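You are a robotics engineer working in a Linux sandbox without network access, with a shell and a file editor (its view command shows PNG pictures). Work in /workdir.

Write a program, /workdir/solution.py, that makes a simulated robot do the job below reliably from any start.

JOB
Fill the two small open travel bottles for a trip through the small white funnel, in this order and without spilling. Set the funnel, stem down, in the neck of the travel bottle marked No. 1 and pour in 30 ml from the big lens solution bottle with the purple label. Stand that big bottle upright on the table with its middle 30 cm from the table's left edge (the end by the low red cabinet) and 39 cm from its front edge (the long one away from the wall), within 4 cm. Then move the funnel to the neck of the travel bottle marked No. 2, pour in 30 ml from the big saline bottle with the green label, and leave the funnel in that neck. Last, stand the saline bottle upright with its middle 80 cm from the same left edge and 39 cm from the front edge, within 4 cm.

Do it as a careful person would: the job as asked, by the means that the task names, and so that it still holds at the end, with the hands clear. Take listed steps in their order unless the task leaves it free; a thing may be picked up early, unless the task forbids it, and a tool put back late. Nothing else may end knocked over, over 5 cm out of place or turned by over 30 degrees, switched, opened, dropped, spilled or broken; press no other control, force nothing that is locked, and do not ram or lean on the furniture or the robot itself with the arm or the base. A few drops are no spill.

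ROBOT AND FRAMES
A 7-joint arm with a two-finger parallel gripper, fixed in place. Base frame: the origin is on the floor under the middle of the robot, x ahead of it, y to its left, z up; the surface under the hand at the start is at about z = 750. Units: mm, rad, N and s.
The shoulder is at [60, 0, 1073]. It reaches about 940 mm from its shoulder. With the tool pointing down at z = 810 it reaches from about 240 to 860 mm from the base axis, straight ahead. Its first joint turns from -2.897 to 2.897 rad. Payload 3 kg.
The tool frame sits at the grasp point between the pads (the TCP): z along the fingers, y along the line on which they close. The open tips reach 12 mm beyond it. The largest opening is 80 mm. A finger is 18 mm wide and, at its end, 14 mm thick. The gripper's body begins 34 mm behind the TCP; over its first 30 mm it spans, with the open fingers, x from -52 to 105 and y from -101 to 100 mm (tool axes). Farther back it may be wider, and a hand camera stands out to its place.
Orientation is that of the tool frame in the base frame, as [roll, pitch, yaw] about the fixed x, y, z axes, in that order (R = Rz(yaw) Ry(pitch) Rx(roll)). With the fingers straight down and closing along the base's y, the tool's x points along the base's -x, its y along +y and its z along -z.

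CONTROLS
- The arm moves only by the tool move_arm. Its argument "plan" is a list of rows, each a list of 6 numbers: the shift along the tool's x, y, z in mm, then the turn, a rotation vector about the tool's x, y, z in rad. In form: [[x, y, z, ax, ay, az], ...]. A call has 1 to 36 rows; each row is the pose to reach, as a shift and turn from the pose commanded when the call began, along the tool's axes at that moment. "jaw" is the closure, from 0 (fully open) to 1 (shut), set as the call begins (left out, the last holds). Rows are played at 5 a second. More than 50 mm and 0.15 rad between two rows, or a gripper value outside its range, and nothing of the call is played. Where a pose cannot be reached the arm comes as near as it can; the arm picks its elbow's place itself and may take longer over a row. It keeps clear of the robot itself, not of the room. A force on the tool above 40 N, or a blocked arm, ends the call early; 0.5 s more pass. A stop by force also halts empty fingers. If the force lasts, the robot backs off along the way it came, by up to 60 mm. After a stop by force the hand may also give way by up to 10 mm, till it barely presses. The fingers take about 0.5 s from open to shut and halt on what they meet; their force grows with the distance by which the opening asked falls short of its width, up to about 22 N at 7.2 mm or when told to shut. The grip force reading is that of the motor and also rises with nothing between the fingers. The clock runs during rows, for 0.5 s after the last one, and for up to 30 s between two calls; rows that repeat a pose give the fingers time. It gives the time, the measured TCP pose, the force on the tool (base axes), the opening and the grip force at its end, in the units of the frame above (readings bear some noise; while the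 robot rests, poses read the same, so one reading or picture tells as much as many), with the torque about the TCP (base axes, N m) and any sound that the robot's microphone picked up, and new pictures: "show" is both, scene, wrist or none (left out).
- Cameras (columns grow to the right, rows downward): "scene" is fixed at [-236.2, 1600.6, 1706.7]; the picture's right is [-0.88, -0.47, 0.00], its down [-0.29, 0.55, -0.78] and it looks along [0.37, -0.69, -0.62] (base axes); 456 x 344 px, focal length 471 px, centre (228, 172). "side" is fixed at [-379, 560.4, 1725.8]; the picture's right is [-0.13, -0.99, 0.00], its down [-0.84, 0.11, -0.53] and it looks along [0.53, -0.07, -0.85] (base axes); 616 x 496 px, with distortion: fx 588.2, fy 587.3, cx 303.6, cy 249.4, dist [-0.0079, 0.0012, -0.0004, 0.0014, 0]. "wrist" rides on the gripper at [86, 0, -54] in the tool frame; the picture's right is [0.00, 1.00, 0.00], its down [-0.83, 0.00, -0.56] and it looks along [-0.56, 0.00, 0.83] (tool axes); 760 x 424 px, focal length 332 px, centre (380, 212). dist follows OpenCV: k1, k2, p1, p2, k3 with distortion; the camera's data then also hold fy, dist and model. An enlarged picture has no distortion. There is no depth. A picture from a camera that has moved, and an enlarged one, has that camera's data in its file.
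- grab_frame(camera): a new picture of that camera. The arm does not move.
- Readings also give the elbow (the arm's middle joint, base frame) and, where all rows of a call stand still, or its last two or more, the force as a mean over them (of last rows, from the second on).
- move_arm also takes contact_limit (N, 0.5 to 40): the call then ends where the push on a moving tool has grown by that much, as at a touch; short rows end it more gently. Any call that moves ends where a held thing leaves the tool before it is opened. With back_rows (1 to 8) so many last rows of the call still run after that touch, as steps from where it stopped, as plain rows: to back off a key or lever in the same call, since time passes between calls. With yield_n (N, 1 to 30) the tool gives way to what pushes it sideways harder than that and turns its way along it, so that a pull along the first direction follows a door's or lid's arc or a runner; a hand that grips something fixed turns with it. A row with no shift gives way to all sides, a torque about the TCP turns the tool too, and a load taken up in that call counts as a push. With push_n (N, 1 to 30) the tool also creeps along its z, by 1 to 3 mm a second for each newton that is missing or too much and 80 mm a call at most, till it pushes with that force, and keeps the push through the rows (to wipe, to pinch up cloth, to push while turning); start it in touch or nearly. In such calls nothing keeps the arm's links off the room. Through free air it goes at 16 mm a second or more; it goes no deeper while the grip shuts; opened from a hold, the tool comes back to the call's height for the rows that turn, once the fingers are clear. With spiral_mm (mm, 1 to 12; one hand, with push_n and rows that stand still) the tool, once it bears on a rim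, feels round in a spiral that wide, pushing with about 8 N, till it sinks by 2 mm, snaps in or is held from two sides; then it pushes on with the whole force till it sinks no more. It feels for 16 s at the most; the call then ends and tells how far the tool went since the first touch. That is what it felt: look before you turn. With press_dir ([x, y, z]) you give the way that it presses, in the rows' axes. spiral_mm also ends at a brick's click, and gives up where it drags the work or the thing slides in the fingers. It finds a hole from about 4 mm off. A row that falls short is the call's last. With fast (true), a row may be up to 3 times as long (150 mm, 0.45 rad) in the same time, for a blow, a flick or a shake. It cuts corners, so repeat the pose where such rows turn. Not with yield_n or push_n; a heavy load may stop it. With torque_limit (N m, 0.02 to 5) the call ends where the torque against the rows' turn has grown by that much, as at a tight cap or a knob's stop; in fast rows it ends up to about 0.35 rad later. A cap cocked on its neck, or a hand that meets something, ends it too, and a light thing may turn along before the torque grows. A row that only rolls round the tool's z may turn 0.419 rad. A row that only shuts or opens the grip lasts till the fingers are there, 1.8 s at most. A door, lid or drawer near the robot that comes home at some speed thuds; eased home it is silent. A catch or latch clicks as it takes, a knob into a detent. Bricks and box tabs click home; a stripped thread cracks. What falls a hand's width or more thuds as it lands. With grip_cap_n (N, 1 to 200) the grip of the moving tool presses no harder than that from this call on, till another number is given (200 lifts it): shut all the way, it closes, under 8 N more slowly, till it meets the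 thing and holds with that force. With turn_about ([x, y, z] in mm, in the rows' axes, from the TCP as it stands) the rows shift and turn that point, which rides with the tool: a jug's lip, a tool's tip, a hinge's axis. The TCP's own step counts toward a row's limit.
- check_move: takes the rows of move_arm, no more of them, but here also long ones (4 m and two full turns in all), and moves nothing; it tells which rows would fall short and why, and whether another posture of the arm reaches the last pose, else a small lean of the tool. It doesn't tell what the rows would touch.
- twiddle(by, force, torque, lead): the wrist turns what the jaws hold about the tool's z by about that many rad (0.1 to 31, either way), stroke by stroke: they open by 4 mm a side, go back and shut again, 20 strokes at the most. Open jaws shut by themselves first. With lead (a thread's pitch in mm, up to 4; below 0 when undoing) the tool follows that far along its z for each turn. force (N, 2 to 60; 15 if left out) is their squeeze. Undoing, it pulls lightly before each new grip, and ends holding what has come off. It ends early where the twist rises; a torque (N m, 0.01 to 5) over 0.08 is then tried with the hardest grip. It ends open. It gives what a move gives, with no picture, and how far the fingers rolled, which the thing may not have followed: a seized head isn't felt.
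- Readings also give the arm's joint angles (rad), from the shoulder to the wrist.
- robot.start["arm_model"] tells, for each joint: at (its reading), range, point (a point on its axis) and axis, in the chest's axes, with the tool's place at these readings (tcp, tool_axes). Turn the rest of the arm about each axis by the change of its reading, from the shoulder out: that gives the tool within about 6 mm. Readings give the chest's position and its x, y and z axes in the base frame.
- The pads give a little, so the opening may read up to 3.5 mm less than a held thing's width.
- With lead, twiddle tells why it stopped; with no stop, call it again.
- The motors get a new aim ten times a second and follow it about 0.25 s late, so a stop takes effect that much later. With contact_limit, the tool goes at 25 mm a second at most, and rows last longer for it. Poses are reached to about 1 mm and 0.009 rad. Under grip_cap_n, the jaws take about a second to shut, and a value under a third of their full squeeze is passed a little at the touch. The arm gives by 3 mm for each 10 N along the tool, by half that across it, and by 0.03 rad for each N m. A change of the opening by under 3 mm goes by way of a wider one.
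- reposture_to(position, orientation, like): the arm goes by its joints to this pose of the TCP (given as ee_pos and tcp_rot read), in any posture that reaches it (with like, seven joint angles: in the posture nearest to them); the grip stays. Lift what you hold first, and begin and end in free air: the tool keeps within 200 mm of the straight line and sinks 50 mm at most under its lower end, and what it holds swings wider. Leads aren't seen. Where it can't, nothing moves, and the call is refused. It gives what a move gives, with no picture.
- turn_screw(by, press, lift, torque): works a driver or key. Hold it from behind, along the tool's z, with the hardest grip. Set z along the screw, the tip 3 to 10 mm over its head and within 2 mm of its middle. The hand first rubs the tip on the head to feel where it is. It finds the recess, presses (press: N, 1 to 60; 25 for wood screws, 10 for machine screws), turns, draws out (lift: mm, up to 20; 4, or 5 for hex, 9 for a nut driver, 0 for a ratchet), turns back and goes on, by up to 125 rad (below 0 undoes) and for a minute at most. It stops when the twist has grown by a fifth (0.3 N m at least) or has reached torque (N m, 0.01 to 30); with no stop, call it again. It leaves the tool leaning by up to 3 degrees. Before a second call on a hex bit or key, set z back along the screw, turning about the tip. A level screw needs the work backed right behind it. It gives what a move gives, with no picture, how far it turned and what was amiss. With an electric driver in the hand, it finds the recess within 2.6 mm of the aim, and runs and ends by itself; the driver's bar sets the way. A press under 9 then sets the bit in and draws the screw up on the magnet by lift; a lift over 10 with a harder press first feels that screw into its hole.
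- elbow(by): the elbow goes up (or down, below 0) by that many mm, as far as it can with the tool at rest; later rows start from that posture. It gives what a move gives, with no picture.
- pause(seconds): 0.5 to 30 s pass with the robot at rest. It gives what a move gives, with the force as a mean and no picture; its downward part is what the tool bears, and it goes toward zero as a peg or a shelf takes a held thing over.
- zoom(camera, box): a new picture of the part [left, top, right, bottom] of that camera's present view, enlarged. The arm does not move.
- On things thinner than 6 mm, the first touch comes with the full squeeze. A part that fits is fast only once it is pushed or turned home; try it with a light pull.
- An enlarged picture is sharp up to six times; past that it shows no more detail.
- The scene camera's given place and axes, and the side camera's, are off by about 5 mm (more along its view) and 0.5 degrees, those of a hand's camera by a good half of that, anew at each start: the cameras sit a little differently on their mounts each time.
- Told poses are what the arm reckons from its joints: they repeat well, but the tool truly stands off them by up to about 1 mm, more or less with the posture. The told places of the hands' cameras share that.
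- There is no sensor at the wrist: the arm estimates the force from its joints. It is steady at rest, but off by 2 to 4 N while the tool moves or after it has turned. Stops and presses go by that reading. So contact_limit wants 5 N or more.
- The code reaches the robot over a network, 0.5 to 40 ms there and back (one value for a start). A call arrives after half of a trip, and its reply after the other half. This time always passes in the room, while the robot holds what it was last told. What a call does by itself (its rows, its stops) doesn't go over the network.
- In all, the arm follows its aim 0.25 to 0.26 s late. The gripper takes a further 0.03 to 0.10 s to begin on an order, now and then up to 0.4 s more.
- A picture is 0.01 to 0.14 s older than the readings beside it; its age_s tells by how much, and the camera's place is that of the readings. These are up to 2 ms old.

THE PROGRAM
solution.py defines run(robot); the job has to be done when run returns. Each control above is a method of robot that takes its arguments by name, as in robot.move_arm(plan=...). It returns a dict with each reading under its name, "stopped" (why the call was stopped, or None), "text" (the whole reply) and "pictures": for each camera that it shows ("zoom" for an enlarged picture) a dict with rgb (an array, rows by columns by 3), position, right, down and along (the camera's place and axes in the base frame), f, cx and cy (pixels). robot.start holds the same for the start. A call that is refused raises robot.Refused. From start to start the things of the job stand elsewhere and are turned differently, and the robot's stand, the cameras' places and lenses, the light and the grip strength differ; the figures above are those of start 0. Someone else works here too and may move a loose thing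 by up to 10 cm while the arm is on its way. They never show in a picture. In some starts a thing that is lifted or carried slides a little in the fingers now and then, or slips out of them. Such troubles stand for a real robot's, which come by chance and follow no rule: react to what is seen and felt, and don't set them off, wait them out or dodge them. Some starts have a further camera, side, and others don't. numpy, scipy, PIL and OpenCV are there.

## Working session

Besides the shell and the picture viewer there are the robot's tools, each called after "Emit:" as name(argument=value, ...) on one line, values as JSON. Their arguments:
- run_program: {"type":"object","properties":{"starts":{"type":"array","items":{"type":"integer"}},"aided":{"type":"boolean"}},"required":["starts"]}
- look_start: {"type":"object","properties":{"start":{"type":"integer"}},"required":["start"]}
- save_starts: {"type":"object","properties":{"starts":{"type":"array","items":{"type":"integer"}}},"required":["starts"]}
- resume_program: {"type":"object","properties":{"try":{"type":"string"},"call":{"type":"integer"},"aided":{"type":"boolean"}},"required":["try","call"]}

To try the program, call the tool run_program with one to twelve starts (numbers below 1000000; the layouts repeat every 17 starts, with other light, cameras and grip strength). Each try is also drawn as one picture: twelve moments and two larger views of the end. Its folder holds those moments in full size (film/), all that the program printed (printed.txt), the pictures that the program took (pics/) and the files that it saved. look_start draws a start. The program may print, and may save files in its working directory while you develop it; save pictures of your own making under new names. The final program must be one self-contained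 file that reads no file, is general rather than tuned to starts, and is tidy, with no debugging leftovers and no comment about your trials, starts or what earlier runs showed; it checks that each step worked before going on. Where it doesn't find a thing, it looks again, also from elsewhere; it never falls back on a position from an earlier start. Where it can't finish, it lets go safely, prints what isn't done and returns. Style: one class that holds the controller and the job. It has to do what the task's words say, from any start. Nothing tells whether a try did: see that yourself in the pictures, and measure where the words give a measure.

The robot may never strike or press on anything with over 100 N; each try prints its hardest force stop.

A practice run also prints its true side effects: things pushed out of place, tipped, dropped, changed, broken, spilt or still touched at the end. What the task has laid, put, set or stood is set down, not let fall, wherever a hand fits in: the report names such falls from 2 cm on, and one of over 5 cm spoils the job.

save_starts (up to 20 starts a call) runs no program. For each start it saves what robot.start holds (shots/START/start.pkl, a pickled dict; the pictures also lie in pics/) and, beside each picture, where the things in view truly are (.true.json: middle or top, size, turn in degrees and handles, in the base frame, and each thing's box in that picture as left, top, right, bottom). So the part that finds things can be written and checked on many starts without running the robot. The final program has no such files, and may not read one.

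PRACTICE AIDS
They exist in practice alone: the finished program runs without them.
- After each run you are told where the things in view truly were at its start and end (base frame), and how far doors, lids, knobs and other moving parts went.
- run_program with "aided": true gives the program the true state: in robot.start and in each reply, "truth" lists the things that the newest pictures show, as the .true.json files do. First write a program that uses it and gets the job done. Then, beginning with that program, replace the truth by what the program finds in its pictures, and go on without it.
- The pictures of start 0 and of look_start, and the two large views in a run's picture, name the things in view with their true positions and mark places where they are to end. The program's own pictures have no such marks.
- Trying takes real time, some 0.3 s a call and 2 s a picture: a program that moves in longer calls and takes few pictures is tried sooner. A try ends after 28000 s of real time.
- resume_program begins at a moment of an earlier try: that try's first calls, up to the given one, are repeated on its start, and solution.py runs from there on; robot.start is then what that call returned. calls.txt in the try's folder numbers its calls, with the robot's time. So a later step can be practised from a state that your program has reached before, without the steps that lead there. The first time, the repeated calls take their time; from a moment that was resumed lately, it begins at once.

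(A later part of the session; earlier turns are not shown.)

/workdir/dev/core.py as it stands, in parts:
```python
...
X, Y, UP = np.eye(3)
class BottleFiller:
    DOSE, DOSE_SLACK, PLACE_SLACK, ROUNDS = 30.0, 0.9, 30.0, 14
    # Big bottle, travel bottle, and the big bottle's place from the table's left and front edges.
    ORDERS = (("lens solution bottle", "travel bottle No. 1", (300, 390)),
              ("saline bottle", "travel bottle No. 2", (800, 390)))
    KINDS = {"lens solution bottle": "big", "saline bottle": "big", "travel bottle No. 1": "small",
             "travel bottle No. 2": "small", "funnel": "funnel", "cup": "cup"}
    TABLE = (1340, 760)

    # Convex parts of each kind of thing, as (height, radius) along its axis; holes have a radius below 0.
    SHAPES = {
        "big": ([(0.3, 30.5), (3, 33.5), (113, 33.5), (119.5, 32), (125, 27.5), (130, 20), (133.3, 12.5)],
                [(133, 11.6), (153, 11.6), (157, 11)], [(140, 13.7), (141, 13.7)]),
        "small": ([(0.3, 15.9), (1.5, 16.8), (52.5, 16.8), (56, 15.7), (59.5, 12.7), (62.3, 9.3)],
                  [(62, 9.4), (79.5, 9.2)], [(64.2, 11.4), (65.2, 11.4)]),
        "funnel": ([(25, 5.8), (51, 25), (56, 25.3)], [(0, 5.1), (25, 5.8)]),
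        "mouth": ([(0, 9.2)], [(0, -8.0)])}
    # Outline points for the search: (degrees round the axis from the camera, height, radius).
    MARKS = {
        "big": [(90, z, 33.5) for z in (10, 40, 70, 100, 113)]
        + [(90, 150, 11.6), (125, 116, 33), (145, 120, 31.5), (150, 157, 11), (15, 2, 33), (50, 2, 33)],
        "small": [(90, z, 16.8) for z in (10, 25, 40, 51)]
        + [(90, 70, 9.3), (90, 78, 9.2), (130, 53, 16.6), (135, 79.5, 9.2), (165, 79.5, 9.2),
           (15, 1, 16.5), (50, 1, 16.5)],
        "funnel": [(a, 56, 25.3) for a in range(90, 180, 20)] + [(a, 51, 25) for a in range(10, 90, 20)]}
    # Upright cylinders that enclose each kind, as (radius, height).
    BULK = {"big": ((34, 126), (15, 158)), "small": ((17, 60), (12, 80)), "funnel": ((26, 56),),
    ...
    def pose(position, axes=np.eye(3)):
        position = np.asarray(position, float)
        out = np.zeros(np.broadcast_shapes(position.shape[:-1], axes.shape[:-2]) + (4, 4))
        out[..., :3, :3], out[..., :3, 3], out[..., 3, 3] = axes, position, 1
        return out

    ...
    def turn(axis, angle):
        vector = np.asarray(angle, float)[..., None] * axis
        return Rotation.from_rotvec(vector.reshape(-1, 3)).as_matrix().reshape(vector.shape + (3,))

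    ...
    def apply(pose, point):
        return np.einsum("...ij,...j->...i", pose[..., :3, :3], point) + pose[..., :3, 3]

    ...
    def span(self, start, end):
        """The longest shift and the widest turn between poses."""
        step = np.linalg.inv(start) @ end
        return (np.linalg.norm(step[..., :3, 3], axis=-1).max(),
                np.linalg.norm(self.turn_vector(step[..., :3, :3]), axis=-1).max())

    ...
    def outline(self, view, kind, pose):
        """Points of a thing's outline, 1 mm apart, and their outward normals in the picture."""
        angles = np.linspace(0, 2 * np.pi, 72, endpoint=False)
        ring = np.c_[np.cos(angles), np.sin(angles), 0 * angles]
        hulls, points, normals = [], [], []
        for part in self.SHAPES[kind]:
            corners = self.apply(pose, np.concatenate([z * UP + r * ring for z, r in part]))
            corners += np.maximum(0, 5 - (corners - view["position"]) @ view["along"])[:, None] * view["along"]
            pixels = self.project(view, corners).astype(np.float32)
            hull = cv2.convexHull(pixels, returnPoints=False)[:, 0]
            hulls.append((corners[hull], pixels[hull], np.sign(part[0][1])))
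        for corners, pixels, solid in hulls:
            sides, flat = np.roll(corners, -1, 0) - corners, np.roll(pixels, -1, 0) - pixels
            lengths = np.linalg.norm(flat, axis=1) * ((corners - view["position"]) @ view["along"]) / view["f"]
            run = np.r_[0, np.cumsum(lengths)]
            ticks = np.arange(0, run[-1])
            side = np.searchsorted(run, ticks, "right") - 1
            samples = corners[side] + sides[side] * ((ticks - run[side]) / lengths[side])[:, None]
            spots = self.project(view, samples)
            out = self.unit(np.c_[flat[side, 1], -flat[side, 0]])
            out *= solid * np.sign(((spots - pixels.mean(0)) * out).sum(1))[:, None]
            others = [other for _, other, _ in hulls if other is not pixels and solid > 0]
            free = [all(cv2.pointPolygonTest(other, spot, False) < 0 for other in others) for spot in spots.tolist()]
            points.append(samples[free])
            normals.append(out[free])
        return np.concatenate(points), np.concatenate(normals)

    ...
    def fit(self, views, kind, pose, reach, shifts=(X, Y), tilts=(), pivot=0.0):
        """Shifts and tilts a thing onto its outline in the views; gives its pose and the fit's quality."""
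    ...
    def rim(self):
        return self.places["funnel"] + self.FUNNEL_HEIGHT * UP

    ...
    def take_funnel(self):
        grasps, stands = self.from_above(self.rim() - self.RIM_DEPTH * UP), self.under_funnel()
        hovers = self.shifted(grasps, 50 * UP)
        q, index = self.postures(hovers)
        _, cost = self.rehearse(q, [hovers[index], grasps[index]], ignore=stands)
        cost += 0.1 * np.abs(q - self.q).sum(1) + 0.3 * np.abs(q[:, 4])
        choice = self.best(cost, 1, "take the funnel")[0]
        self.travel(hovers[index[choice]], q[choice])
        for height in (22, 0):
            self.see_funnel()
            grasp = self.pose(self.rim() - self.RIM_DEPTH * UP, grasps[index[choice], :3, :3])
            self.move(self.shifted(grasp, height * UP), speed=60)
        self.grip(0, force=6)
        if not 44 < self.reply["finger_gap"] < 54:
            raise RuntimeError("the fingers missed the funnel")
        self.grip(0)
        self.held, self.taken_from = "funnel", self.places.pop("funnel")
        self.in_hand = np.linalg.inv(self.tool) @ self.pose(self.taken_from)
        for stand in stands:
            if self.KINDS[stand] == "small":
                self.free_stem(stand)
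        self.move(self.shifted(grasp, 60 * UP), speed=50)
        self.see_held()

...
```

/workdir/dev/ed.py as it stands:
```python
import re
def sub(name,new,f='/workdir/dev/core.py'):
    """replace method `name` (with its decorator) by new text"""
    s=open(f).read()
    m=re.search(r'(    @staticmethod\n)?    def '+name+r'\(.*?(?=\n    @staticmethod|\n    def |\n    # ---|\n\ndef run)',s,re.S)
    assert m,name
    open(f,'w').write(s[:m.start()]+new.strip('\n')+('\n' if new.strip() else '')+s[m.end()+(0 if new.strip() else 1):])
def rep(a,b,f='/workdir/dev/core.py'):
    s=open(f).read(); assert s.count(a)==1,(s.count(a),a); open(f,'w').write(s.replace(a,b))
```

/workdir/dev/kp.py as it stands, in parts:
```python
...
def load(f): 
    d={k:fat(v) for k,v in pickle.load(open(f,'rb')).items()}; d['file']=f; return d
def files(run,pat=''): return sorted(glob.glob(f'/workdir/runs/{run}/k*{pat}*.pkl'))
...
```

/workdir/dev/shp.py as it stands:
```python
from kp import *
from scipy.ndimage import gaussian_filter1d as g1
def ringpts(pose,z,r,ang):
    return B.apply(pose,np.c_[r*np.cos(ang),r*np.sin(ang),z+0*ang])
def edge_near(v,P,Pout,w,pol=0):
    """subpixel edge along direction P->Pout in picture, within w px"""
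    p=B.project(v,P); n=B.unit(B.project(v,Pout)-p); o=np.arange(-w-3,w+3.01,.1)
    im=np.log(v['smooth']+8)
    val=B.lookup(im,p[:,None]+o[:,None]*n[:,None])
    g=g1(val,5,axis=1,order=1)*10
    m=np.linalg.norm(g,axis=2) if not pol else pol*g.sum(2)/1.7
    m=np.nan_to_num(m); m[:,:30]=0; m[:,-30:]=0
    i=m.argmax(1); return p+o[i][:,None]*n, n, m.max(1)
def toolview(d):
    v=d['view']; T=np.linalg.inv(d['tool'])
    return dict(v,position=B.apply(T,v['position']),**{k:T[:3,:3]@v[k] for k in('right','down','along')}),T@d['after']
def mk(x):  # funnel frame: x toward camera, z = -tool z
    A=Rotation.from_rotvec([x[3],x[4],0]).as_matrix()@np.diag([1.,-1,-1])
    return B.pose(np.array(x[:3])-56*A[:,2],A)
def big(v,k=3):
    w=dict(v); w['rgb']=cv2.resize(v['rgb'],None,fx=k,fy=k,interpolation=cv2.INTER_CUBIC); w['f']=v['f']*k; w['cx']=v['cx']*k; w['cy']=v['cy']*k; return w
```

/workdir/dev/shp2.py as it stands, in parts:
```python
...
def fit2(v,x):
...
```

View /tmp/t.png

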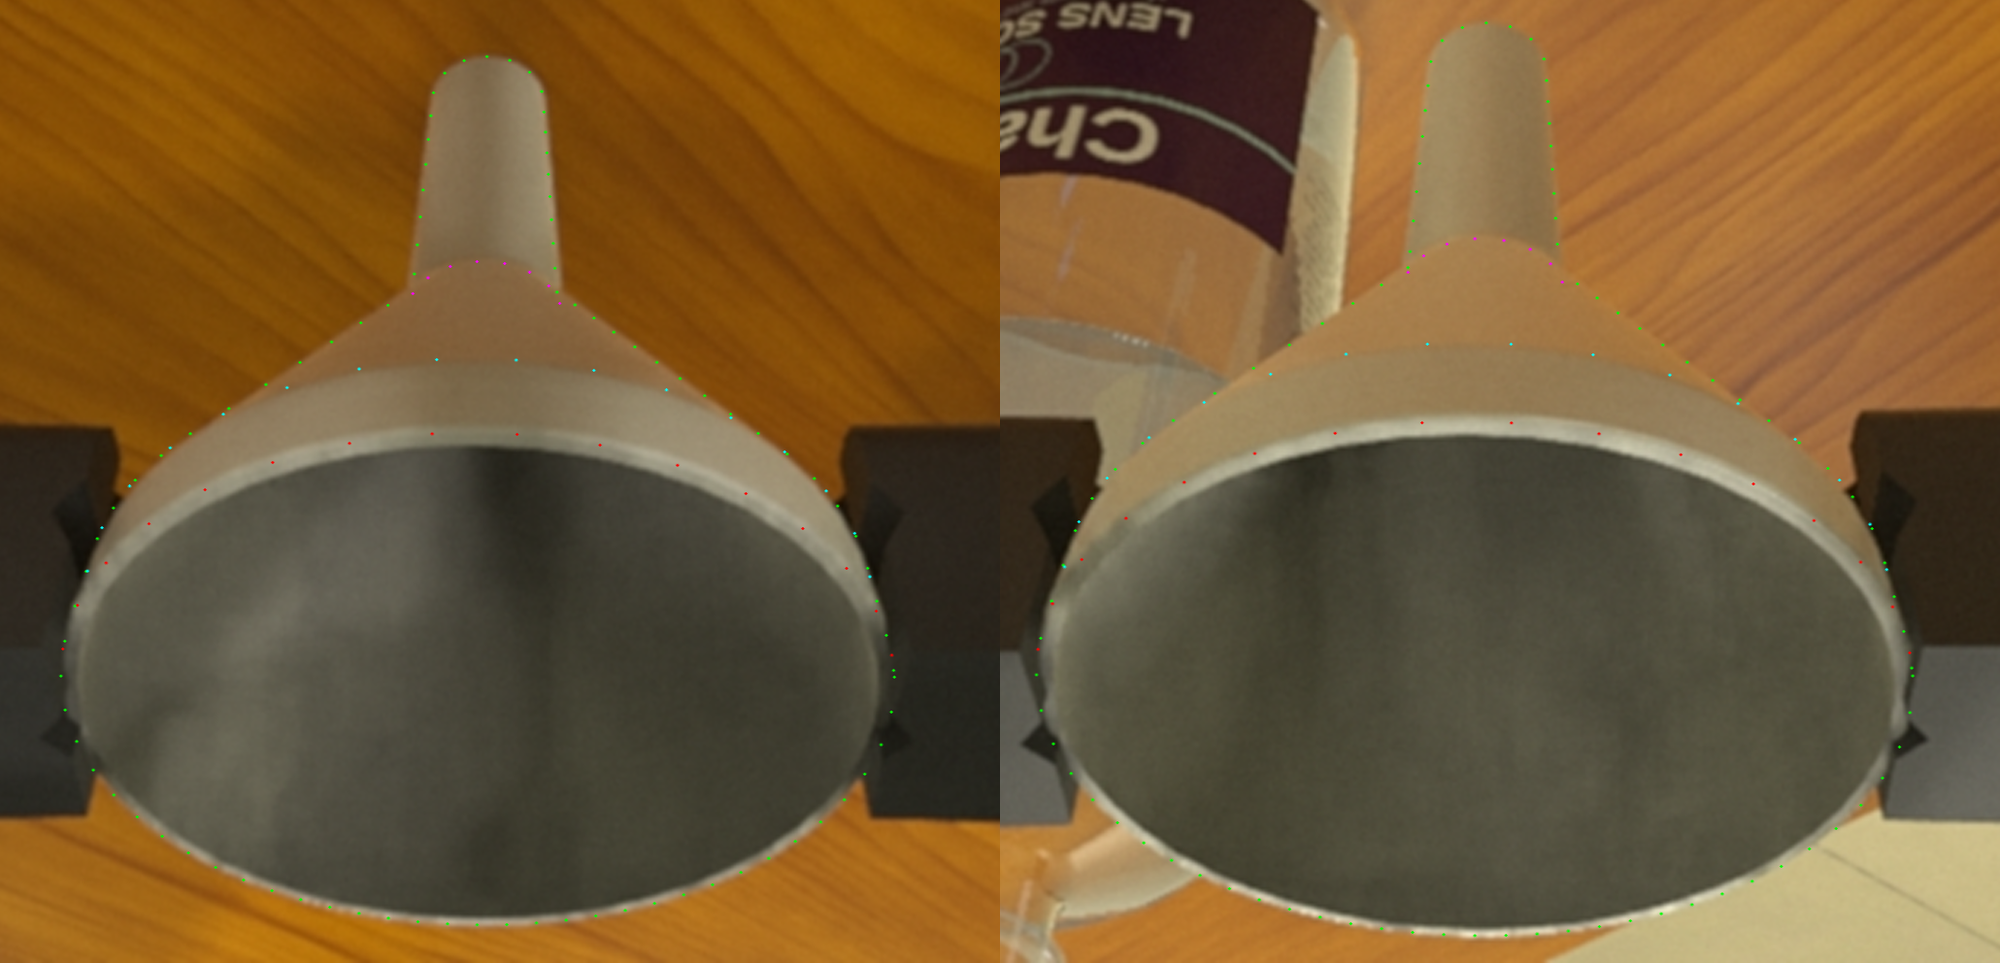

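```bash
cd /workdir/dev; cp core.py core_v2.py; ./py <<'E'
from ed import *
rep('''    # Convex parts of each kind of thing, as (height, radius) along its axis; holes have a radius below 0.
''','''    # Convex parts of each kind of thing, as (height, radius) along its axis; holes have a radius below 0.
    # A second radius lies along the fingers' line, on which they squeeze the funnel oval.
''')
rep('''        "funnel": ([(25, 5.8), (51, 25), (56, 25.3)], [(0, 5.1), (25, 5.8)]),
''','''        "funnel": ([(25, 5.8), (51, 25), (56, 25.3)], [(0, 5.1), (25, 5.8)]),
        "held funnel": ([(25, 5.9), (51.3, 25, 23.9), (56, 25.3, 24.2)], [(0, 5.1), (25, 5.9)],
                        [(56, -24.25, -23.2)]),
''')
rep('''np.concatenate([z * UP + r * ring for z, r in part]))''','''np.concatenate([z * UP + (r[0], r[-1], 0) * ring for z, *r in part]))''')
E
cat > t_fun.py <<'E'
from shp2 import *
import time
def build():
    out=[]
    for run in ['020_start%d'%s for s in (21,26,27,28,29,30,31,32,33,34)]+['017_start%d'%s for s in (1,3,21,23,24,25)]:
        L={}
        for f in files(run,'fit_funnel'):
            d=pickle.load(open(f,'rb'))
            if d['held']=='funnel': L[d['n']]=f
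        N=sorted(L); N=N[:9]+N[9::max(1,len(N)//12)]
        for n in N:
            d=load(L[n]); v,h=toolview(d); t=[t for t in d['truth'] if t['name']=='small funnel']
            if not t: continue
            R=[]
            c=B.apply(h,56*UP)
            for x0 in (np.r_[0,h[1,3]/3,-3.7,0,0,23.3],np.r_[c+(2,0,-1),0,-h[0,2],23.3]):
                try: R.append(fit2(v,x0))
                except Exception: pass
            x,res=min(R,key=lambda r:r[1])
            out.append(dict(run=run,n=n,file=L[n],x=x,res=res,truth=B.apply(np.linalg.inv(d['tool']),np.array(t[0]['centre'])),tilt=t[0]['tilt'],tool=d['tool']))
    pickle.dump(out,open('/tmp/fun.pkl','wb'))
if __name__=='__main__': build()
E
time python t_fun.py; ./py <<'E'
from shp2 import *
D=pickle.load(open('/tmp/fun.pkl','rb')); print(len(D))
import itertools
for run,g in itertools.groupby(D,key=lambda d:d['run']):
    print(run,' | '.join('%d:%.1f,%.1f,%.1f%s'%(d['n'],*mk(d['x'])[:3,3],'?' if d['res']>.4 or abs(d['x'][6]-23.25)>.4 else '') for d in g))
E
```

```text
313
020_start21 29:-0.4,0.2,52.1 | 36:-0.4,0.2,52.2 | 39:-0.3,0.2,52.2 | 41:-0.4,0.2,52.2 | 43:-0.3,0.1,52.1 | 45:1.8,0.0,51.2? | 47:1.9,0.1,51.2? | 51:-0.6,0.2,52.3 | 73:-0.5,0.2,52.3 | 76:-0.6,0.2,52.3 | 200:-0.3,0.2,52.2 | 344:0.0,0.2,52.3 | 483:0.4,0.2,52.2 | 621:0.4,0.3,52.2 | 755:3.1,0.4,51.1? | 878:0.7,0.3,52.2 | 1056:0.7,0.4,52.3 | 1197:0.9,0.5,52.2 | 1342:1.6,0.6,52.1 | 1470:1.4,0.5,52.2 | 1641:1.3,0.6,52.3
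020_start26 29:-1.2,-0.4,52.9 | 36:-0.9,-0.4,52.7 | 39:-0.9,-0.4,52.7 | 41:-1.0,-0.4,52.8 | 43:-1.2,-0.4,52.9 | 45:-1.2,-0.4,52.9 | 51:-0.9,-0.4,52.7 | 54:-0.9,-0.4,52.7 | 56:-1.0,-0.4,52.8 | 58:-1.2,-0.4,52.9 | 66:-0.9,-0.4,52.7 | 71:-1.0,-0.4,52.9 | 75:-1.2,-0.4,52.9 | 209:-0.1,-0.4,52.5 | 219:-0.2,-0.4,52.6 | 223:-0.1,-0.4,52.5 | 231:-0.1,-0.4,52.6 | 236:-0.1,-0.4,52.5 | 240:-0.1,-0.5,52.5
020_start27 36:-0.7,0.6,52.8 | 43:-0.5,0.6,52.7 | 46:-0.6,4.1,52.1 | 48:-0.6,4.1,52.1 | 50:-0.6,4.1,52.1 | 52:0.5,4.4,51.5? | 54:-0.2,4.2,51.9 | 56:0.4,4.3,51.6? | 60:0.3,4.4,51.6? | 141:2.6,0.5,51.3 | 148:2.8,0.7,51.2? | 151:2.6,0.7,51.3? | 153:2.8,0.6,51.2? | 155:-0.1,0.5,52.6 | 157:-0.1,0.5,52.6 | 161:-0.7,0.5,52.8
020_start28 32:0.7,0.1,52.5 | 39:0.7,0.1,52.4 | 42:0.8,0.1,52.4 | 44:0.8,0.1,52.4 | 46:0.7,0.1,52.4 | 48:1.2,-0.0,52.2 | 50:1.1,-0.0,52.2 | 52:0.7,0.1,52.5 | 56:0.8,0.1,52.4 | 78:0.7,-3.1,52.1 | 101:0.6,-3.0,52.2? | 129:0.6,-3.0,52.2 | 151:0.7,-3.2,52.1? | 179:0.7,-3.1,52.2? | 201:0.7,-3.1,52.2 | 250:0.6,-3.2,52.2 | 271:0.8,-3.4,52.1? | 294:0.7,-3.3,52.1 | 315:0.8,-3.4,52.1? | 569:1.9,-0.6,51.7 | 593:0.7,-2.0,51.7
020_start29 42:-0.0,-0.5,51.4 | 49:-0.0,-0.5,51.4 | 52:0.0,-0.5,51.4 | 54:0.0,-0.5,51.4 | 56:-0.1,-0.5,51.5 | 58:0.1,-0.4,51.4 | 65:0.1,-0.5,51.4 | 68:0.1,-0.5,51.4 | 70:0.1,-0.5,51.4 | 72:-0.0,-0.4,51.5 | 101:0.2,-0.4,51.4 | 125:0.3,-0.4,51.4 | 155:0.3,-0.4,51.4 | 184:0.4,-0.4,51.4 | 228:3.3,-0.4,50.4? | 257:-0.8,-2.7,52.3 | 284:-0.9,-2.7,52.3 | 308:3.2,-3.1,50.4? | 337:-1.0,-2.7,52.3 | 381:-0.9,-2.7,52.3 | 510:0.3,1.5,52.8
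020_start30 30:-0.7,0.5,53.5 | 37:-0.5,0.5,53.4 | 40:-0.5,0.5,53.4 | 42:-0.5,0.5,53.4 | 44:-0.7,0.5,53.5 | 46:-0.6,0.5,53.5 | 48:-0.6,0.5,53.5 | 50:-0.6,0.5,53.5 | 52:-0.6,0.5,53.5 | 59:-0.4,0.5,53.4 | 68:-0.5,0.5,53.5 | 82:-0.4,0.5,53.2 | 96:-0.3,0.5,53.2 | 108:-0.3,0.5,53.1 | 117:-0.3,0.5,53.2 | 130:-0.5,0.5,53.2 | 143:2.4,-2.1,52.4 | 256:0.1,-1.0,52.4 | 270:3.6,-3.1,52.6 | 280:3.7,-3.3,52.6
020_start31 58:-0.4,0.2,52.1 | 65:-0.2,0.2,52.0 | 68:-0.1,0.2,52.0 | 70:-0.1,0.2,52.0 | 72:-0.3,0.2,52.0 | 74:-0.3,0.2,52.0 | 78:-0.3,0.2,52.0 | 171:-0.8,0.1,52.8 | 178:-0.8,0.2,52.8 | 181:-0.7,0.2,52.7 | 183:-0.7,0.2,52.7 | 185:-0.9,0.2,52.8 | 187:-0.9,0.2,52.8 | 189:-0.9,0.2,52.8 | 193:-0.8,0.1,52.8
020_start32 36:-0.6,0.6,53.3 | 43:-0.6,0.6,53.2 | 46:-0.6,0.6,53.2 | 48:-0.6,0.6,53.2 | 50:-0.6,0.6,53.2 | 52:-0.6,0.5,53.2 | 58:-0.5,0.6,53.2 | 61:-0.5,0.6,53.2 | 63:-0.6,0.6,53.2 | 65:-0.6,0.6,53.2 | 131:-0.4,0.6,53.2 | 215:-0.4,0.6,53.3 | 283:3.2,0.7,51.7? | 351:-0.1,0.7,53.3 | 547:-0.4,0.6,52.4 | 608:0.0,0.5,52.4 | 689:1.9,0.6,52.3 | 753:2.0,0.6,52.3 | 817:2.0,0.6,52.3 | 900:2.3,0.6,52.3 | 966:2.7,0.7,52.1
020_start33 26:1.1,0.6,52.4 | 33:1.2,0.5,52.4 | 36:1.2,0.5,52.4 | 38:1.2,0.6,52.4 | 40:1.2,0.5,52.4 | 42:1.3,0.6,52.3 | 48:1.2,0.6,52.4 | 51:1.3,0.5,52.3 | 53:1.2,0.5,52.4 | 55:1.2,0.5,52.4 | 153:1.7,0.5,52.3 | 268:1.8,0.6,52.3 | 387:2.0,0.6,52.3 | 486:2.3,0.6,52.3 | 594:2.3,0.6,52.3 | 707:2.3,0.5,52.3 | 807:2.6,0.5,52.3 | 922:2.8,0.6,52.3 | 1041:2.8,0.6,52.3 | 1169:4.2,0.6,51.6? | 1263:2.6,0.5,52.3 | 1488:5.7,0.5,50.0?
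020_start34 41:0.1,0.8,52.5 | 48:0.2,0.9,52.4 | 51:0.1,0.9,52.5 | 53:0.0,0.9,52.5 | 55:2.2,1.0,51.5? | 57:1.8,1.0,51.7? | 64:0.1,0.9,52.5 | 67:0.0,0.9,52.5 | 69:0.1,0.9,52.5 | 71:1.6,1.1,51.8? | 236:0.2,0.9,52.5 | 398:0.3,0.9,52.5 | 560:0.7,1.0,52.6 | 719:3.1,1.1,51.6? | 881:1.0,1.0,52.6 | 1045:1.6,0.9,52.6 | 1220:1.8,1.1,52.6 | 1361:2.4,1.0,52.5 | 1515:2.7,1.0,52.6 | 1689:2.9,1.1,52.7 | 1842:3.2,1.1,52.7
017_start1 37:-0.0,0.5,52.5 | 44:0.1,0.5,52.4 | 47:0.1,0.5,52.4 | 49:0.1,0.5,52.4 | 51:-0.1,0.5,52.5 | 53:-0.1,0.5,52.5 | 55:4.7,0.4,50.5? | 59:0.2,0.5,52.4 | 136:0.3,-1.9,52.0 | 143:2.4,-0.7,51.4? | 146:2.4,-0.7,51.5? | 148:2.4,-0.7,51.4? | 150:0.0,-1.9,52.2 | 152:0.1,-1.9,52.1 | 154:-0.0,-1.9,52.2 | 158:0.3,-2.0,52.0
017_start3 29:0.1,0.7,52.5 | 36:0.2,0.7,52.6 | 39:-0.0,0.8,52.7 | 41:-1.5,0.7,54.6? | 43:0.0,0.7,52.6 | 45:0.9,0.6,52.0 | 50:-0.3,0.7,53.2 | 53:0.1,0.7,52.6 | 55:-1.5,0.7,54.6? | 57:0.4,0.8,52.2 | 67:-1.1,0.7,54.2? | 76:-0.2,0.7,53.0 | 83:0.1,0.7,52.7 | 93:0.0,0.7,52.9 | 100:0.1,0.7,52.7 | 195:-0.5,0.1,52.6 | 207:-1.8,-1.7,53.2 | 217:-1.8,-1.7,53.3? | 224:-2.0,-1.7,53.4? | 234:-1.8,-1.7,53.3? | 241:-1.9,-1.7,53.4?
017_start21 29:0.1,0.2,52.6 | 36:0.1,0.1,52.5 | 39:0.1,0.1,52.8 | 41:0.1,0.1,52.8 | 43:-0.2,0.1,52.9 | 45:-0.0,0.3,52.8 | 47:-0.1,0.2,52.8 | 53:-0.0,0.2,52.8 | 56:0.2,0.1,52.6 | 58:0.3,0.1,52.6 | 66:0.1,0.2,52.6 | 180:0.8,0.1,53.0 | 192:0.8,0.0,53.0 | 204:0.8,0.1,53.1 | 213:0.7,0.1,53.0 | 227:0.7,0.0,53.1 | 239:0.6,0.1,53.1 | 251:0.7,0.0,53.1 | 263:0.8,0.1,53.0 | 274:0.8,0.1,53.1 | 286:0.8,0.1,53.0
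017_start23 41:0.3,1.1,51.7 | 48:0.1,1.1,51.9? | 51:0.1,1.0,51.9? | 53:0.1,1.1,51.9? | 55:-0.4,1.1,52.6? | 57:1.8,0.6,51.4? | 63:0.1,1.1,52.0? | 66:-0.2,1.1,52.5? | 68:0.3,1.3,51.9? | 70:0.4,1.4,51.7? | 79:0.0,1.3,52.3? | 84:-0.1,1.4,52.5? | 88:2.6,1.4,51.0 | 225:-1.3,1.0,52.7 | 235:-1.1,1.0,52.4 | 239:-1.2,1.0,52.5 | 243:-1.4,1.4,52.6 | 249:-1.2,1.5,52.4
017_start24 37:0.2,-0.3,52.1 | 44:0.2,-4.9,53.1 | 47:-2.2,-5.1,54.1? | 49:0.0,-4.8,53.3? | 51:3.1,-3.6,52.1? | 53:2.8,-5.4,51.9 | 59:-0.0,-3.2,53.6? | 62:-7.9,-5.3,56.7? | 64:-4.8,-3.6,55.7? | 66:0.1,-4.9,53.1 | 74:-2.4,-3.8,54.5? | 185:-0.3,2.3,52.5 | 191:-0.0,2.2,52.4 | 202:-0.1,2.3,52.4 | 212:1.2,3.8,52.5 | 219:1.1,5.1,52.9 | 230:1.2,5.1,52.9 | 236:0.9,5.1,53.1
017_start25 26:0.6,0.4,51.6 | 33:0.9,0.4,51.2 | 36:0.8,0.4,51.4 | 38:0.9,0.4,51.2 | 40:0.7,0.4,51.4 | 42:0.9,0.4,51.2 | 44:0.8,0.4,51.3 | 50:0.8,0.5,51.1 | 53:0.8,0.6,51.2 | 55:0.7,0.6,51.3 | 57:0.6,0.6,51.3 | 59:0.6,0.5,51.3 | 61:0.6,0.6,51.3 | 65:0.8,0.6,51.1 | 166:0.4,0.1,51.8 | 173:0.5,0.1,51.7 | 176:0.4,0.1,51.9 | 178:1.2,0.1,45.5? | 180:-2.5,-0.5,49.2? | 182:2.2,-0.0,51.0? | 184:5.4,0.0,49.6? | 188:-34.6,2.4,76.7?
real	0m47.525s
user	0m41.913s
sys	0m3.699s
```

```bash
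cd /workdir/dev; cat > t_fun2.py <<'E'
from shp2 import *
import itertools,time
D=pickle.load(open('/tmp/fun.pkl','rb'))
for d in D: d['ok']=not(d['res']>.4 or abs(d['x'][6]-23.25)>.4)
def est(v,H,starts=((0, 2), (0, 9), (0.1, 9), (-0.1, 9), (0.2, 9), (-0.2, 9))):
    fits=[]
    for swing, reach in starts:
        grip = B.pose(np.zeros(3), B.turn(Y, swing)) @ H
        grip, quality = B.fit([v], 'held funnel', grip, reach, (X, UP, Y), (Y, np.cross(Y, grip[:3, 2])), 50)
        length, angle = B.span(grip, H)
        fits.append((quality - 0.04 * min(1, max(length / 4, angle / 0.05)), grip))
    return max(fits,key=lambda e:e[0])[::-1]
NOM=mk([0,0,-4,0,0])
def track(est,runs=None,verbose=True,reset=False):
    E=[];t=time.time();n=0
    for run,g in itertools.groupby(D,key=lambda d:d['run']):
        if runs and not any(run.endswith(r) for r in runs): continue
        H=NOM; o=[]; last=0
        for d in g:
            if reset or d['n']-last>60: H=NOM
            last=d['n']
            v,_=toolview(load(d['file'])); H,q=est(v,H); n+=1
            e=H[:3,3]-mk(d['x'])[:3,3]
            if d['ok']: E.append(np.r_[e,q])
            o.append('%d:%.1f,%.1f,%.1f q%.0f%s'%(d['n'],*H[:3,3],100*q,'' if d['ok'] and np.abs(e).max()<.7 else '!' if d['ok'] else '?'))
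        if verbose: print(run[3:],' | '.join(o))
    E=np.array(E); print('mean',E.mean(0),'sd',E.std(0),'bad',(np.abs(E[:,:3]).max(1)>.7).sum(),len(E),'qmin',np.sort(E[:,3])[:5],'t %.2f'%((time.time()-t)/n))
E
(./py <<'E' > /tmp/a.txt &
from t_fun2 import *
track(est,['020_start21','26','27','28','29','30','31','32'])
E
./py <<'E' > /tmp/b.txt
from t_fun2 import *
track(est,['33','34','017_start1','017_start3','017_start21','23','24','25'])
E
wait); sleep 20; cat /tmp/a.txt /tmp/b.txt
```

```text
_start21 29:-1.1,0.3,52.5 q74 | 36:-0.8,0.2,52.4 q83 | 39:-0.8,0.2,52.4 q84 | 41:-0.8,0.2,52.4 q84 | 43:-0.8,0.2,52.4 q81 | 45:-0.8,0.2,52.4 q79? | 47:-0.8,0.2,52.4 q79? | 51:-0.8,0.3,52.4 q75 | 73:-1.3,0.1,52.5 q79! | 76:-1.3,0.1,52.5 q81 | 200:-0.8,0.2,52.5 q80 | 344:-0.5,0.3,52.4 q78 | 483:-0.5,0.2,52.5 q75! | 621:-0.2,0.3,52.4 q79 | 755:-0.4,0.4,52.6 q69? | 878:-0.0,0.3,52.5 q72! | 1056:-0.1,0.4,52.6 q66! | 1197:0.3,0.4,52.5 q74 | 1342:0.2,0.4,52.6 q70! | 1470:0.5,0.5,52.5 q70! | 1641:0.4,0.5,52.6 q68!
_start26 29:-1.2,-0.4,52.9 q75 | 36:-1.2,-0.4,52.9 q75 | 39:-1.4,-0.5,53.0 q76 | 41:-1.4,-0.5,53.0 q77 | 43:-1.4,-0.5,53.0 q76 | 45:-1.4,-0.5,53.0 q75 | 51:-1.4,-0.5,53.0 q76 | 54:-1.4,-0.5,53.0 q76 | 56:-1.4,-0.5,53.0 q77 | 58:-1.4,-0.5,53.0 q76 | 66:-1.2,-0.4,52.9 q76 | 71:-1.3,-0.4,53.0 q77 | 75:-1.4,-0.5,53.0 q76 | 209:0.2,-0.4,52.4 q60 | 219:0.1,-0.3,52.5 q76 | 223:0.1,-0.3,52.5 q75 | 231:0.1,-0.3,52.5 q78 | 236:0.1,-0.3,52.5 q77 | 240:-0.3,-0.4,52.6 q73
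_start27 36:-0.7,0.6,52.7 q75 | 43:-0.8,0.6,52.8 q75 | 46:-0.5,4.3,51.9 q71 | 48:-0.5,4.3,51.9 q78 | 50:-0.5,4.3,51.9 q76 | 52:-0.5,4.3,51.9 q73? | 54:-0.2,4.3,51.9 q73 | 56:-0.3,4.3,51.9 q73? | 60:-0.3,4.3,51.9 q68? | 141:-0.1,0.5,52.5 q75! | 148:0.1,0.5,52.4 q75? | 151:0.1,0.5,52.4 q77? | 153:0.1,0.5,52.4 q76? | 155:0.1,0.5,52.4 q75 | 157:0.1,0.5,52.4 q77 | 161:0.0,0.5,52.4 q72!
_start28 32:0.1,0.1,52.8 q76 | 39:-0.1,0.2,52.9 q71! | 42:-0.2,0.1,52.9 q72! | 44:-0.0,0.1,52.9 q71! | 46:0.1,0.1,52.8 q70 | 48:-0.7,0.2,53.1 q69! | 50:-0.5,0.1,53.0 q69! | 52:0.0,0.1,52.8 q68 | 56:0.2,-0.0,52.8 q66 | 78:0.9,-3.1,51.8 q59 | 101:0.9,-3.1,51.8 q64? | 129:0.5,-3.2,52.3 q65 | 151:0.7,-3.1,52.0 q59? | 179:0.6,-3.2,52.3 q65? | 201:0.7,-3.1,52.0 q64 | 250:0.6,-3.1,52.1 q64 | 271:0.6,-3.1,52.1 q66? | 294:0.6,-3.1,52.1 q65 | 315:0.6,-3.1,52.1 q66? | 569:1.0,-0.3,52.2 q70! | 593:0.5,-1.9,51.9 q73
_start29 42:-0.1,-0.6,51.2 q73 | 49:-0.1,-0.4,51.3 q74 | 52:-0.2,-0.4,51.3 q73 | 54:-0.2,-0.4,51.3 q74 | 56:-0.3,-0.4,51.5 q74 | 58:-0.3,-0.4,51.5 q78 | 65:-0.0,-0.4,51.4 q82 | 68:0.0,-0.4,51.3 q73 | 70:0.0,-0.4,51.3 q74 | 72:-0.1,-0.4,51.5 q73 | 101:-0.0,-0.4,51.4 q74 | 125:0.1,-0.4,51.4 q79 | 155:0.1,-0.4,51.4 q75 | 184:0.3,-0.4,51.4 q78 | 228:0.1,-0.3,51.9 q68? | 257:-0.8,-2.6,52.1 q67 | 284:-1.0,-2.7,52.4 q75 | 308:-1.0,-2.6,52.4 q73? | 337:-1.1,-2.6,52.3 q69 | 381:-1.3,-2.8,52.4 q76 | 510:-0.2,1.7,53.1 q71
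_start30 30:-1.2,0.4,53.7 q77 | 37:-1.2,0.5,53.8 q82! | 40:-1.0,0.6,53.6 q78 | 42:-1.1,0.5,53.7 q83 | 44:-1.1,0.5,53.7 q82 | 46:-1.1,0.5,53.7 q82 | 48:-1.1,0.5,53.7 q81 | 50:-1.2,0.5,53.7 q81 | 52:-1.2,0.5,53.7 q82 | 59:-1.2,0.5,53.8 q82! | 68:-1.2,0.5,53.8 q81 | 82:-0.9,0.6,53.4 q79 | 96:-0.9,0.6,53.4 q78 | 108:-0.9,0.5,53.4 q80 | 117:-0.8,0.5,53.3 q79 | 130:-0.7,0.5,53.3 q80 | 143:1.9,-2.2,52.6 q79 | 256:-0.9,-1.0,52.7 q77! | 270:3.0,-3.4,52.9 q68 | 280:3.2,-3.2,52.9 q70
_start31 58:-0.2,0.2,52.0 q79 | 65:0.0,0.2,52.0 q75 | 68:-0.2,0.2,52.1 q73 | 70:-0.2,0.2,52.0 q73 | 72:-0.2,0.2,52.1 q72 | 74:-0.3,0.3,52.1 q71 | 78:-0.3,0.3,52.1 q70 | 171:-0.3,0.2,52.6 q75 | 178:-0.3,0.2,52.6 q84 | 181:-0.3,0.2,52.5 q82 | 183:-0.2,0.2,52.5 q83 | 185:-0.3,0.2,52.5 q82 | 187:-0.3,0.2,52.5 q83 | 189:-0.3,0.2,52.5 q83 | 193:-0.3,0.2,52.5 q78
_start32 36:-0.9,0.6,53.5 q81 | 43:-1.0,0.6,53.6 q79 | 46:-1.0,0.6,53.6 q80 | 48:-1.0,0.6,53.6 q80 | 50:-1.0,0.6,53.6 q78 | 52:-1.0,0.6,53.6 q77 | 58:-1.0,0.6,53.6 q78 | 61:-1.0,0.6,53.6 q79 | 63:-1.0,0.6,53.6 q79 | 65:-1.0,0.6,53.6 q78 | 131:-0.8,0.6,53.6 q76 | 215:-0.6,0.6,53.4 q69 | 283:-0.6,0.6,53.4 q70? | 351:-0.3,0.6,53.3 q69 | 547:-0.6,0.5,52.6 q80 | 608:-0.1,0.7,52.6 q81 | 689:1.8,0.6,52.4 q81 | 753:1.9,0.6,52.4 q80 | 817:2.0,0.6,52.4 q79 | 900:2.0,0.7,52.5 q75 | 966:2.2,0.8,52.4 q75
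mean [-0.31  0.02  0.14  0.76] sd [0.46 0.08 0.24 0.05] bad 18 137 qmin [0.59 0.6  0.64 0.64 0.65] t 0.45
_start21 29:-1.1,0.3,52.5 q74 | 36:-0.8,0.2,52.4 q83 | 39:-0.8,0.2,52.4 q84 | 41:-0.8,0.2,52.4 q84 | 43:-0.8,0.2,52.4 q81 | 45:-0.8,0.2,52.4 q79? | 47:-0.8,0.2,52.4 q79? | 51:-0.8,0.3,52.4 q75 | 73:-1.3,0.1,52.5 q79! | 76:-1.3,0.1,52.5 q81 | 200:-0.8,0.2,52.5 q80 | 344:-0.5,0.3,52.4 q78 | 483:-0.5,0.2,52.5 q75! | 621:-0.2,0.3,52.4 q79 | 755:-0.4,0.4,52.6 q69? | 878:-0.0,0.3,52.5 q72! | 1056:-0.1,0.4,52.6 q66! | 1197:0.3,0.4,52.5 q74 | 1342:0.2,0.4,52.6 q70! | 1470:0.5,0.5,52.5 q70! | 1641:0.4,0.5,52.6 q68!
_start26 29:-1.2,-0.4,52.9 q75 | 36:-1.2,-0.4,52.9 q75 | 39:-1.4,-0.5,53.0 q76 | 41:-1.4,-0.5,53.0 q77 | 43:-1.4,-0.5,53.0 q76 | 45:-1.4,-0.5,53.0 q75 | 51:-1.4,-0.5,53.0 q76 | 54:-1.4,-0.5,53.0 q76 | 56:-1.4,-0.5,53.0 q77 | 58:-1.4,-0.5,53.0 q76 | 66:-1.2,-0.4,52.9 q76 | 71:-1.3,-0.4,53.0 q77 | 75:-1.4,-0.5,53.0 q76 | 209:0.2,-0.4,52.4 q60 | 219:0.1,-0.3,52.5 q76 | 223:0.1,-0.3,52.5 q75 | 231:0.1,-0.3,52.5 q78 | 236:0.1,-0.3,52.5 q77 | 240:-0.3,-0.4,52.6 q73
_start27 36:-0.7,0.6,52.7 q75 | 43:-0.8,0.6,52.8 q75 | 46:-0.5,4.3,51.9 q71 | 48:-0.5,4.3,51.9 q78 | 50:-0.5,4.3,51.9 q76 | 52:-0.5,4.3,51.9 q73? | 54:-0.2,4.3,51.9 q73 | 56:-0.3,4.3,51.9 q73? | 60:-0.3,4.3,51.9 q68? | 141:-0.1,0.5,52.5 q75! | 148:0.1,0.5,52.4 q75? | 151:0.1,0.5,52.4 q77? | 153:0.1,0.5,52.4 q76? | 155:0.1,0.5,52.4 q75 | 157:0.1,0.5,52.4 q77 | 161:0.0,0.5,52.4 q72!
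_start28 32:0.1,0.1,52.8 q76 | 39:-0.1,0.2,52.9 q71! | 42:-0.2,0.1,52.9 q72! | 44:-0.0,0.1,52.9 q71! | 46:0.1,0.1,52.8 q70 | 48:-0.7,0.2,53.1 q69! | 50:-0.5,0.1,53.0 q69! | 52:0.0,0.1,52.8 q68 | 56:0.2,-0.0,52.8 q66 | 78:0.9,-3.1,51.8 q59 | 101:0.9,-3.1,51.8 q64? | 129:0.5,-3.2,52.3 q65 | 151:0.7,-3.1,52.0 q59? | 179:0.6,-3.2,52.3 q65? | 201:0.7,-3.1,52.0 q64 | 250:0.6,-3.1,52.1 q64 | 271:0.6,-3.1,52.1 q66? | 294:0.6,-3.1,52.1 q65 | 315:0.6,-3.1,52.1 q66? | 569:1.0,-0.3,52.2 q70! | 593:0.5,-1.9,51.9 q73
_start29 42:-0.1,-0.6,51.2 q73 | 49:-0.1,-0.4,51.3 q74 | 52:-0.2,-0.4,51.3 q73 | 54:-0.2,-0.4,51.3 q74 | 56:-0.3,-0.4,51.5 q74 | 58:-0.3,-0.4,51.5 q78 | 65:-0.0,-0.4,51.4 q82 | 68:0.0,-0.4,51.3 q73 | 70:0.0,-0.4,51.3 q74 | 72:-0.1,-0.4,51.5 q73 | 101:-0.0,-0.4,51.4 q74 | 125:0.1,-0.4,51.4 q79 | 155:0.1,-0.4,51.4 q75 | 184:0.3,-0.4,51.4 q78 | 228:0.1,-0.3,51.9 q68? | 257:-0.8,-2.6,52.1 q67 | 284:-1.0,-2.7,52.4 q75 | 308:-1.0,-2.6,52.4 q73? | 337:-1.1,-2.6,52.3 q69 | 381:-1.3,-2.8,52.4 q76 | 510:-0.2,1.7,53.1 q71
_start30 30:-1.2,0.4,53.7 q77 | 37:-1.2,0.5,53.8 q82! | 40:-1.0,0.6,53.6 q78 | 42:-1.1,0.5,53.7 q83 | 44:-1.1,0.5,53.7 q82 | 46:-1.1,0.5,53.7 q82 | 48:-1.1,0.5,53.7 q81 | 50:-1.2,0.5,53.7 q81 | 52:-1.2,0.5,53.7 q82 | 59:-1.2,0.5,53.8 q82! | 68:-1.2,0.5,53.8 q81 | 82:-0.9,0.6,53.4 q79 | 96:-0.9,0.6,53.4 q78 | 108:-0.9,0.5,53.4 q80 | 117:-0.8,0.5,53.3 q79 | 130:-0.7,0.5,53.3 q80 | 143:1.9,-2.2,52.6 q79 | 256:-0.9,-1.0,52.7 q77! | 270:3.0,-3.4,52.9 q68 | 280:3.2,-3.2,52.9 q70
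_start31 58:-0.2,0.2,52.0 q79 | 65:0.0,0.2,52.0 q75 | 68:-0.2,0.2,52.1 q73 | 70:-0.2,0.2,52.0 q73 | 72:-0.2,0.2,52.1 q72 | 74:-0.3,0.3,52.1 q71 | 78:-0.3,0.3,52.1 q70 | 171:-0.3,0.2,52.6 q75 | 178:-0.3,0.2,52.6 q84 | 181:-0.3,0.2,52.5 q82 | 183:-0.2,0.2,52.5 q83 | 185:-0.3,0.2,52.5 q82 | 187:-0.3,0.2,52.5 q83 | 189:-0.3,0.2,52.5 q83 | 193:-0.3,0.2,52.5 q78
_start32 36:-0.9,0.6,53.5 q81 | 43:-1.0,0.6,53.6 q79 | 46:-1.0,0.6,53.6 q80 | 48:-1.0,0.6,53.6 q80 | 50:-1.0,0.6,53.6 q78 | 52:-1.0,0.6,53.6 q77 | 58:-1.0,0.6,53.6 q78 | 61:-1.0,0.6,53.6 q79 | 63:-1.0,0.6,53.6 q79 | 65:-1.0,0.6,53.6 q78 | 131:-0.8,0.6,53.6 q76 | 215:-0.6,0.6,53.4 q69 | 283:-0.6,0.6,53.4 q70? | 351:-0.3,0.6,53.3 q69 | 547:-0.6,0.5,52.6 q80 | 608:-0.1,0.7,52.6 q81 | 689:1.8,0.6,52.4 q81 | 753:1.9,0.6,52.4 q80 | 817:2.0,0.6,52.4 q79 | 900:2.0,0.7,52.5 q75 | 966:2.2,0.8,52.4 q75
mean [-0.31  0.02  0.14  0.76] sd [0.46 0.08 0.24 0.05] bad 18 137 qmin [0.59 0.6  0.64 0.64 0.65] t 0.45
```

```bash
cd /workdir/dev; cat py; ./py <<'E'
from ed import *
rep('''    # A second radius lies along the fingers' line, on which they squeeze the funnel oval.
''','')
rep('''        "funnel": ([(25, 5.8), (51, 25), (56, 25.3)], [(0, 5.1), (25, 5.8)]),
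        "held funnel": ([(25, 5.9), (51.3, 25, 23.9), (56, 25.3, 24.2)], [(0, 5.1), (25, 5.9)],
                        [(56, -24.25, -23.2)]),
''','''        "funnel": ([(25, 5.9), (51.3, 25), (56, 25.3)], [(0, 5.1), (25, 5.9)], [(56, -24.25)]),
''')
rep('''        """Points of a thing's outline, 1 mm apart, and their outward normals in the picture."""
''','''        """Points of a thing's outline, 1 mm apart, and their outward normals in the picture.

        The fingers squeeze the funnel oval along its y, most at the rim.
        """
        squeeze = (0.02 + 0.0007 * self.reply["grasp_force"]) / self.FUNNEL_HEIGHT * (kind == self.held == "funnel")
''')
rep('''np.concatenate([z * UP + (r[0], r[-1], 0) * ring for z, *r in part]))''','''np.concatenate([z * UP + r * ring * (1, 1 - squeeze * z, 0) for z, r in part]))''')
rep('''        self.in_hand = np.linalg.inv(self.tool) @ self.pose(self.taken_from)
''','''        self.in_hand = np.linalg.inv(self.tool) @ self.pose(self.taken_from, grasp[:3, :3] * (1, -1, -1))
''')
E
cat > py <<'E'
#!/bin/bash
cd /workdir/dev; f=$(mktemp /tmp/s_XXXX.py); cat > $f; PYTHONPATH=/workdir/dev OMP_NUM_THREADS=1 OPENBLAS_NUM_THREADS=1 python $f; rm $f
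E
sed -i "s/'held funnel'/'funnel'/" t_fun2.py
python - <<'E'
s=open('/workdir/dev/t_fun2.py').read()
s=s.replace("        H=NOM; o=[]; last=0\n","        H=NOM; o=[]; last=0; B.held='funnel'; B.reply=dict(grasp_force=float(re.findall(r'grip 0 \\S+ (\\S+)',open(f'../runs/{run}/log.txt').read())[1]))\n").replace("import itertools,time","import itertools,time,re")
open('/workdir/dev/t_fun2.py','w').write(s)
E
./py <<'E' > /tmp/a.txt &
from t_fun2 import *
track(est,['020_start21','26','27','28','29','30','31','32'],False)
E
./py <<'E' > /tmp/b.txt
from t_fun2 import *
track(est,['33','34','017_start1','017_start3','017_start21','23','24','25'])
E
wait; cat /tmp/a.txt /tmp/b.txt
```

```text
#!/bin/bash
# run stdin as a script inside dev
cd /workdir/dev; cat > _t.py; python _t.py "$@"Traceback (most recent call last):
  File "/tmp/s_pw1f.py", line 1, in <module>
    from t_fun2 import *
  File "/workdir/dev/t_fun2.py", line 1, in <module>
    from shp2 import *
  File "/workdir/dev/shp2.py", line 1, in <module>
    from shp import *
  File "/workdir/dev/shp.py", line 1, in <module>
    from kp import *
  File "/workdir/dev/kp.py", line 1, in <module>
    import pickle,glob,cv2,numpy as np,sys,os
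ModuleNotFoundError: No module named 'cv2'
Traceback (most recent call last):
  File "/tmp/s_fs3p.py", line 1, in <module>
    from t_fun2 import *
  File "/workdir/dev/t_fun2.py", line 1, in <module>
    from shp2 import *
  File "/workdir/dev/shp2.py", line 1, in <module>
    from shp import *
  File "/workdir/dev/shp.py", line 1, in <module>
    from kp import *
  File "/workdir/dev/kp.py", line 1, in <module>
    import pickle,glob,cv2,numpy as np,sys,os
ModuleNotFoundError: No module named 'cv2'
```

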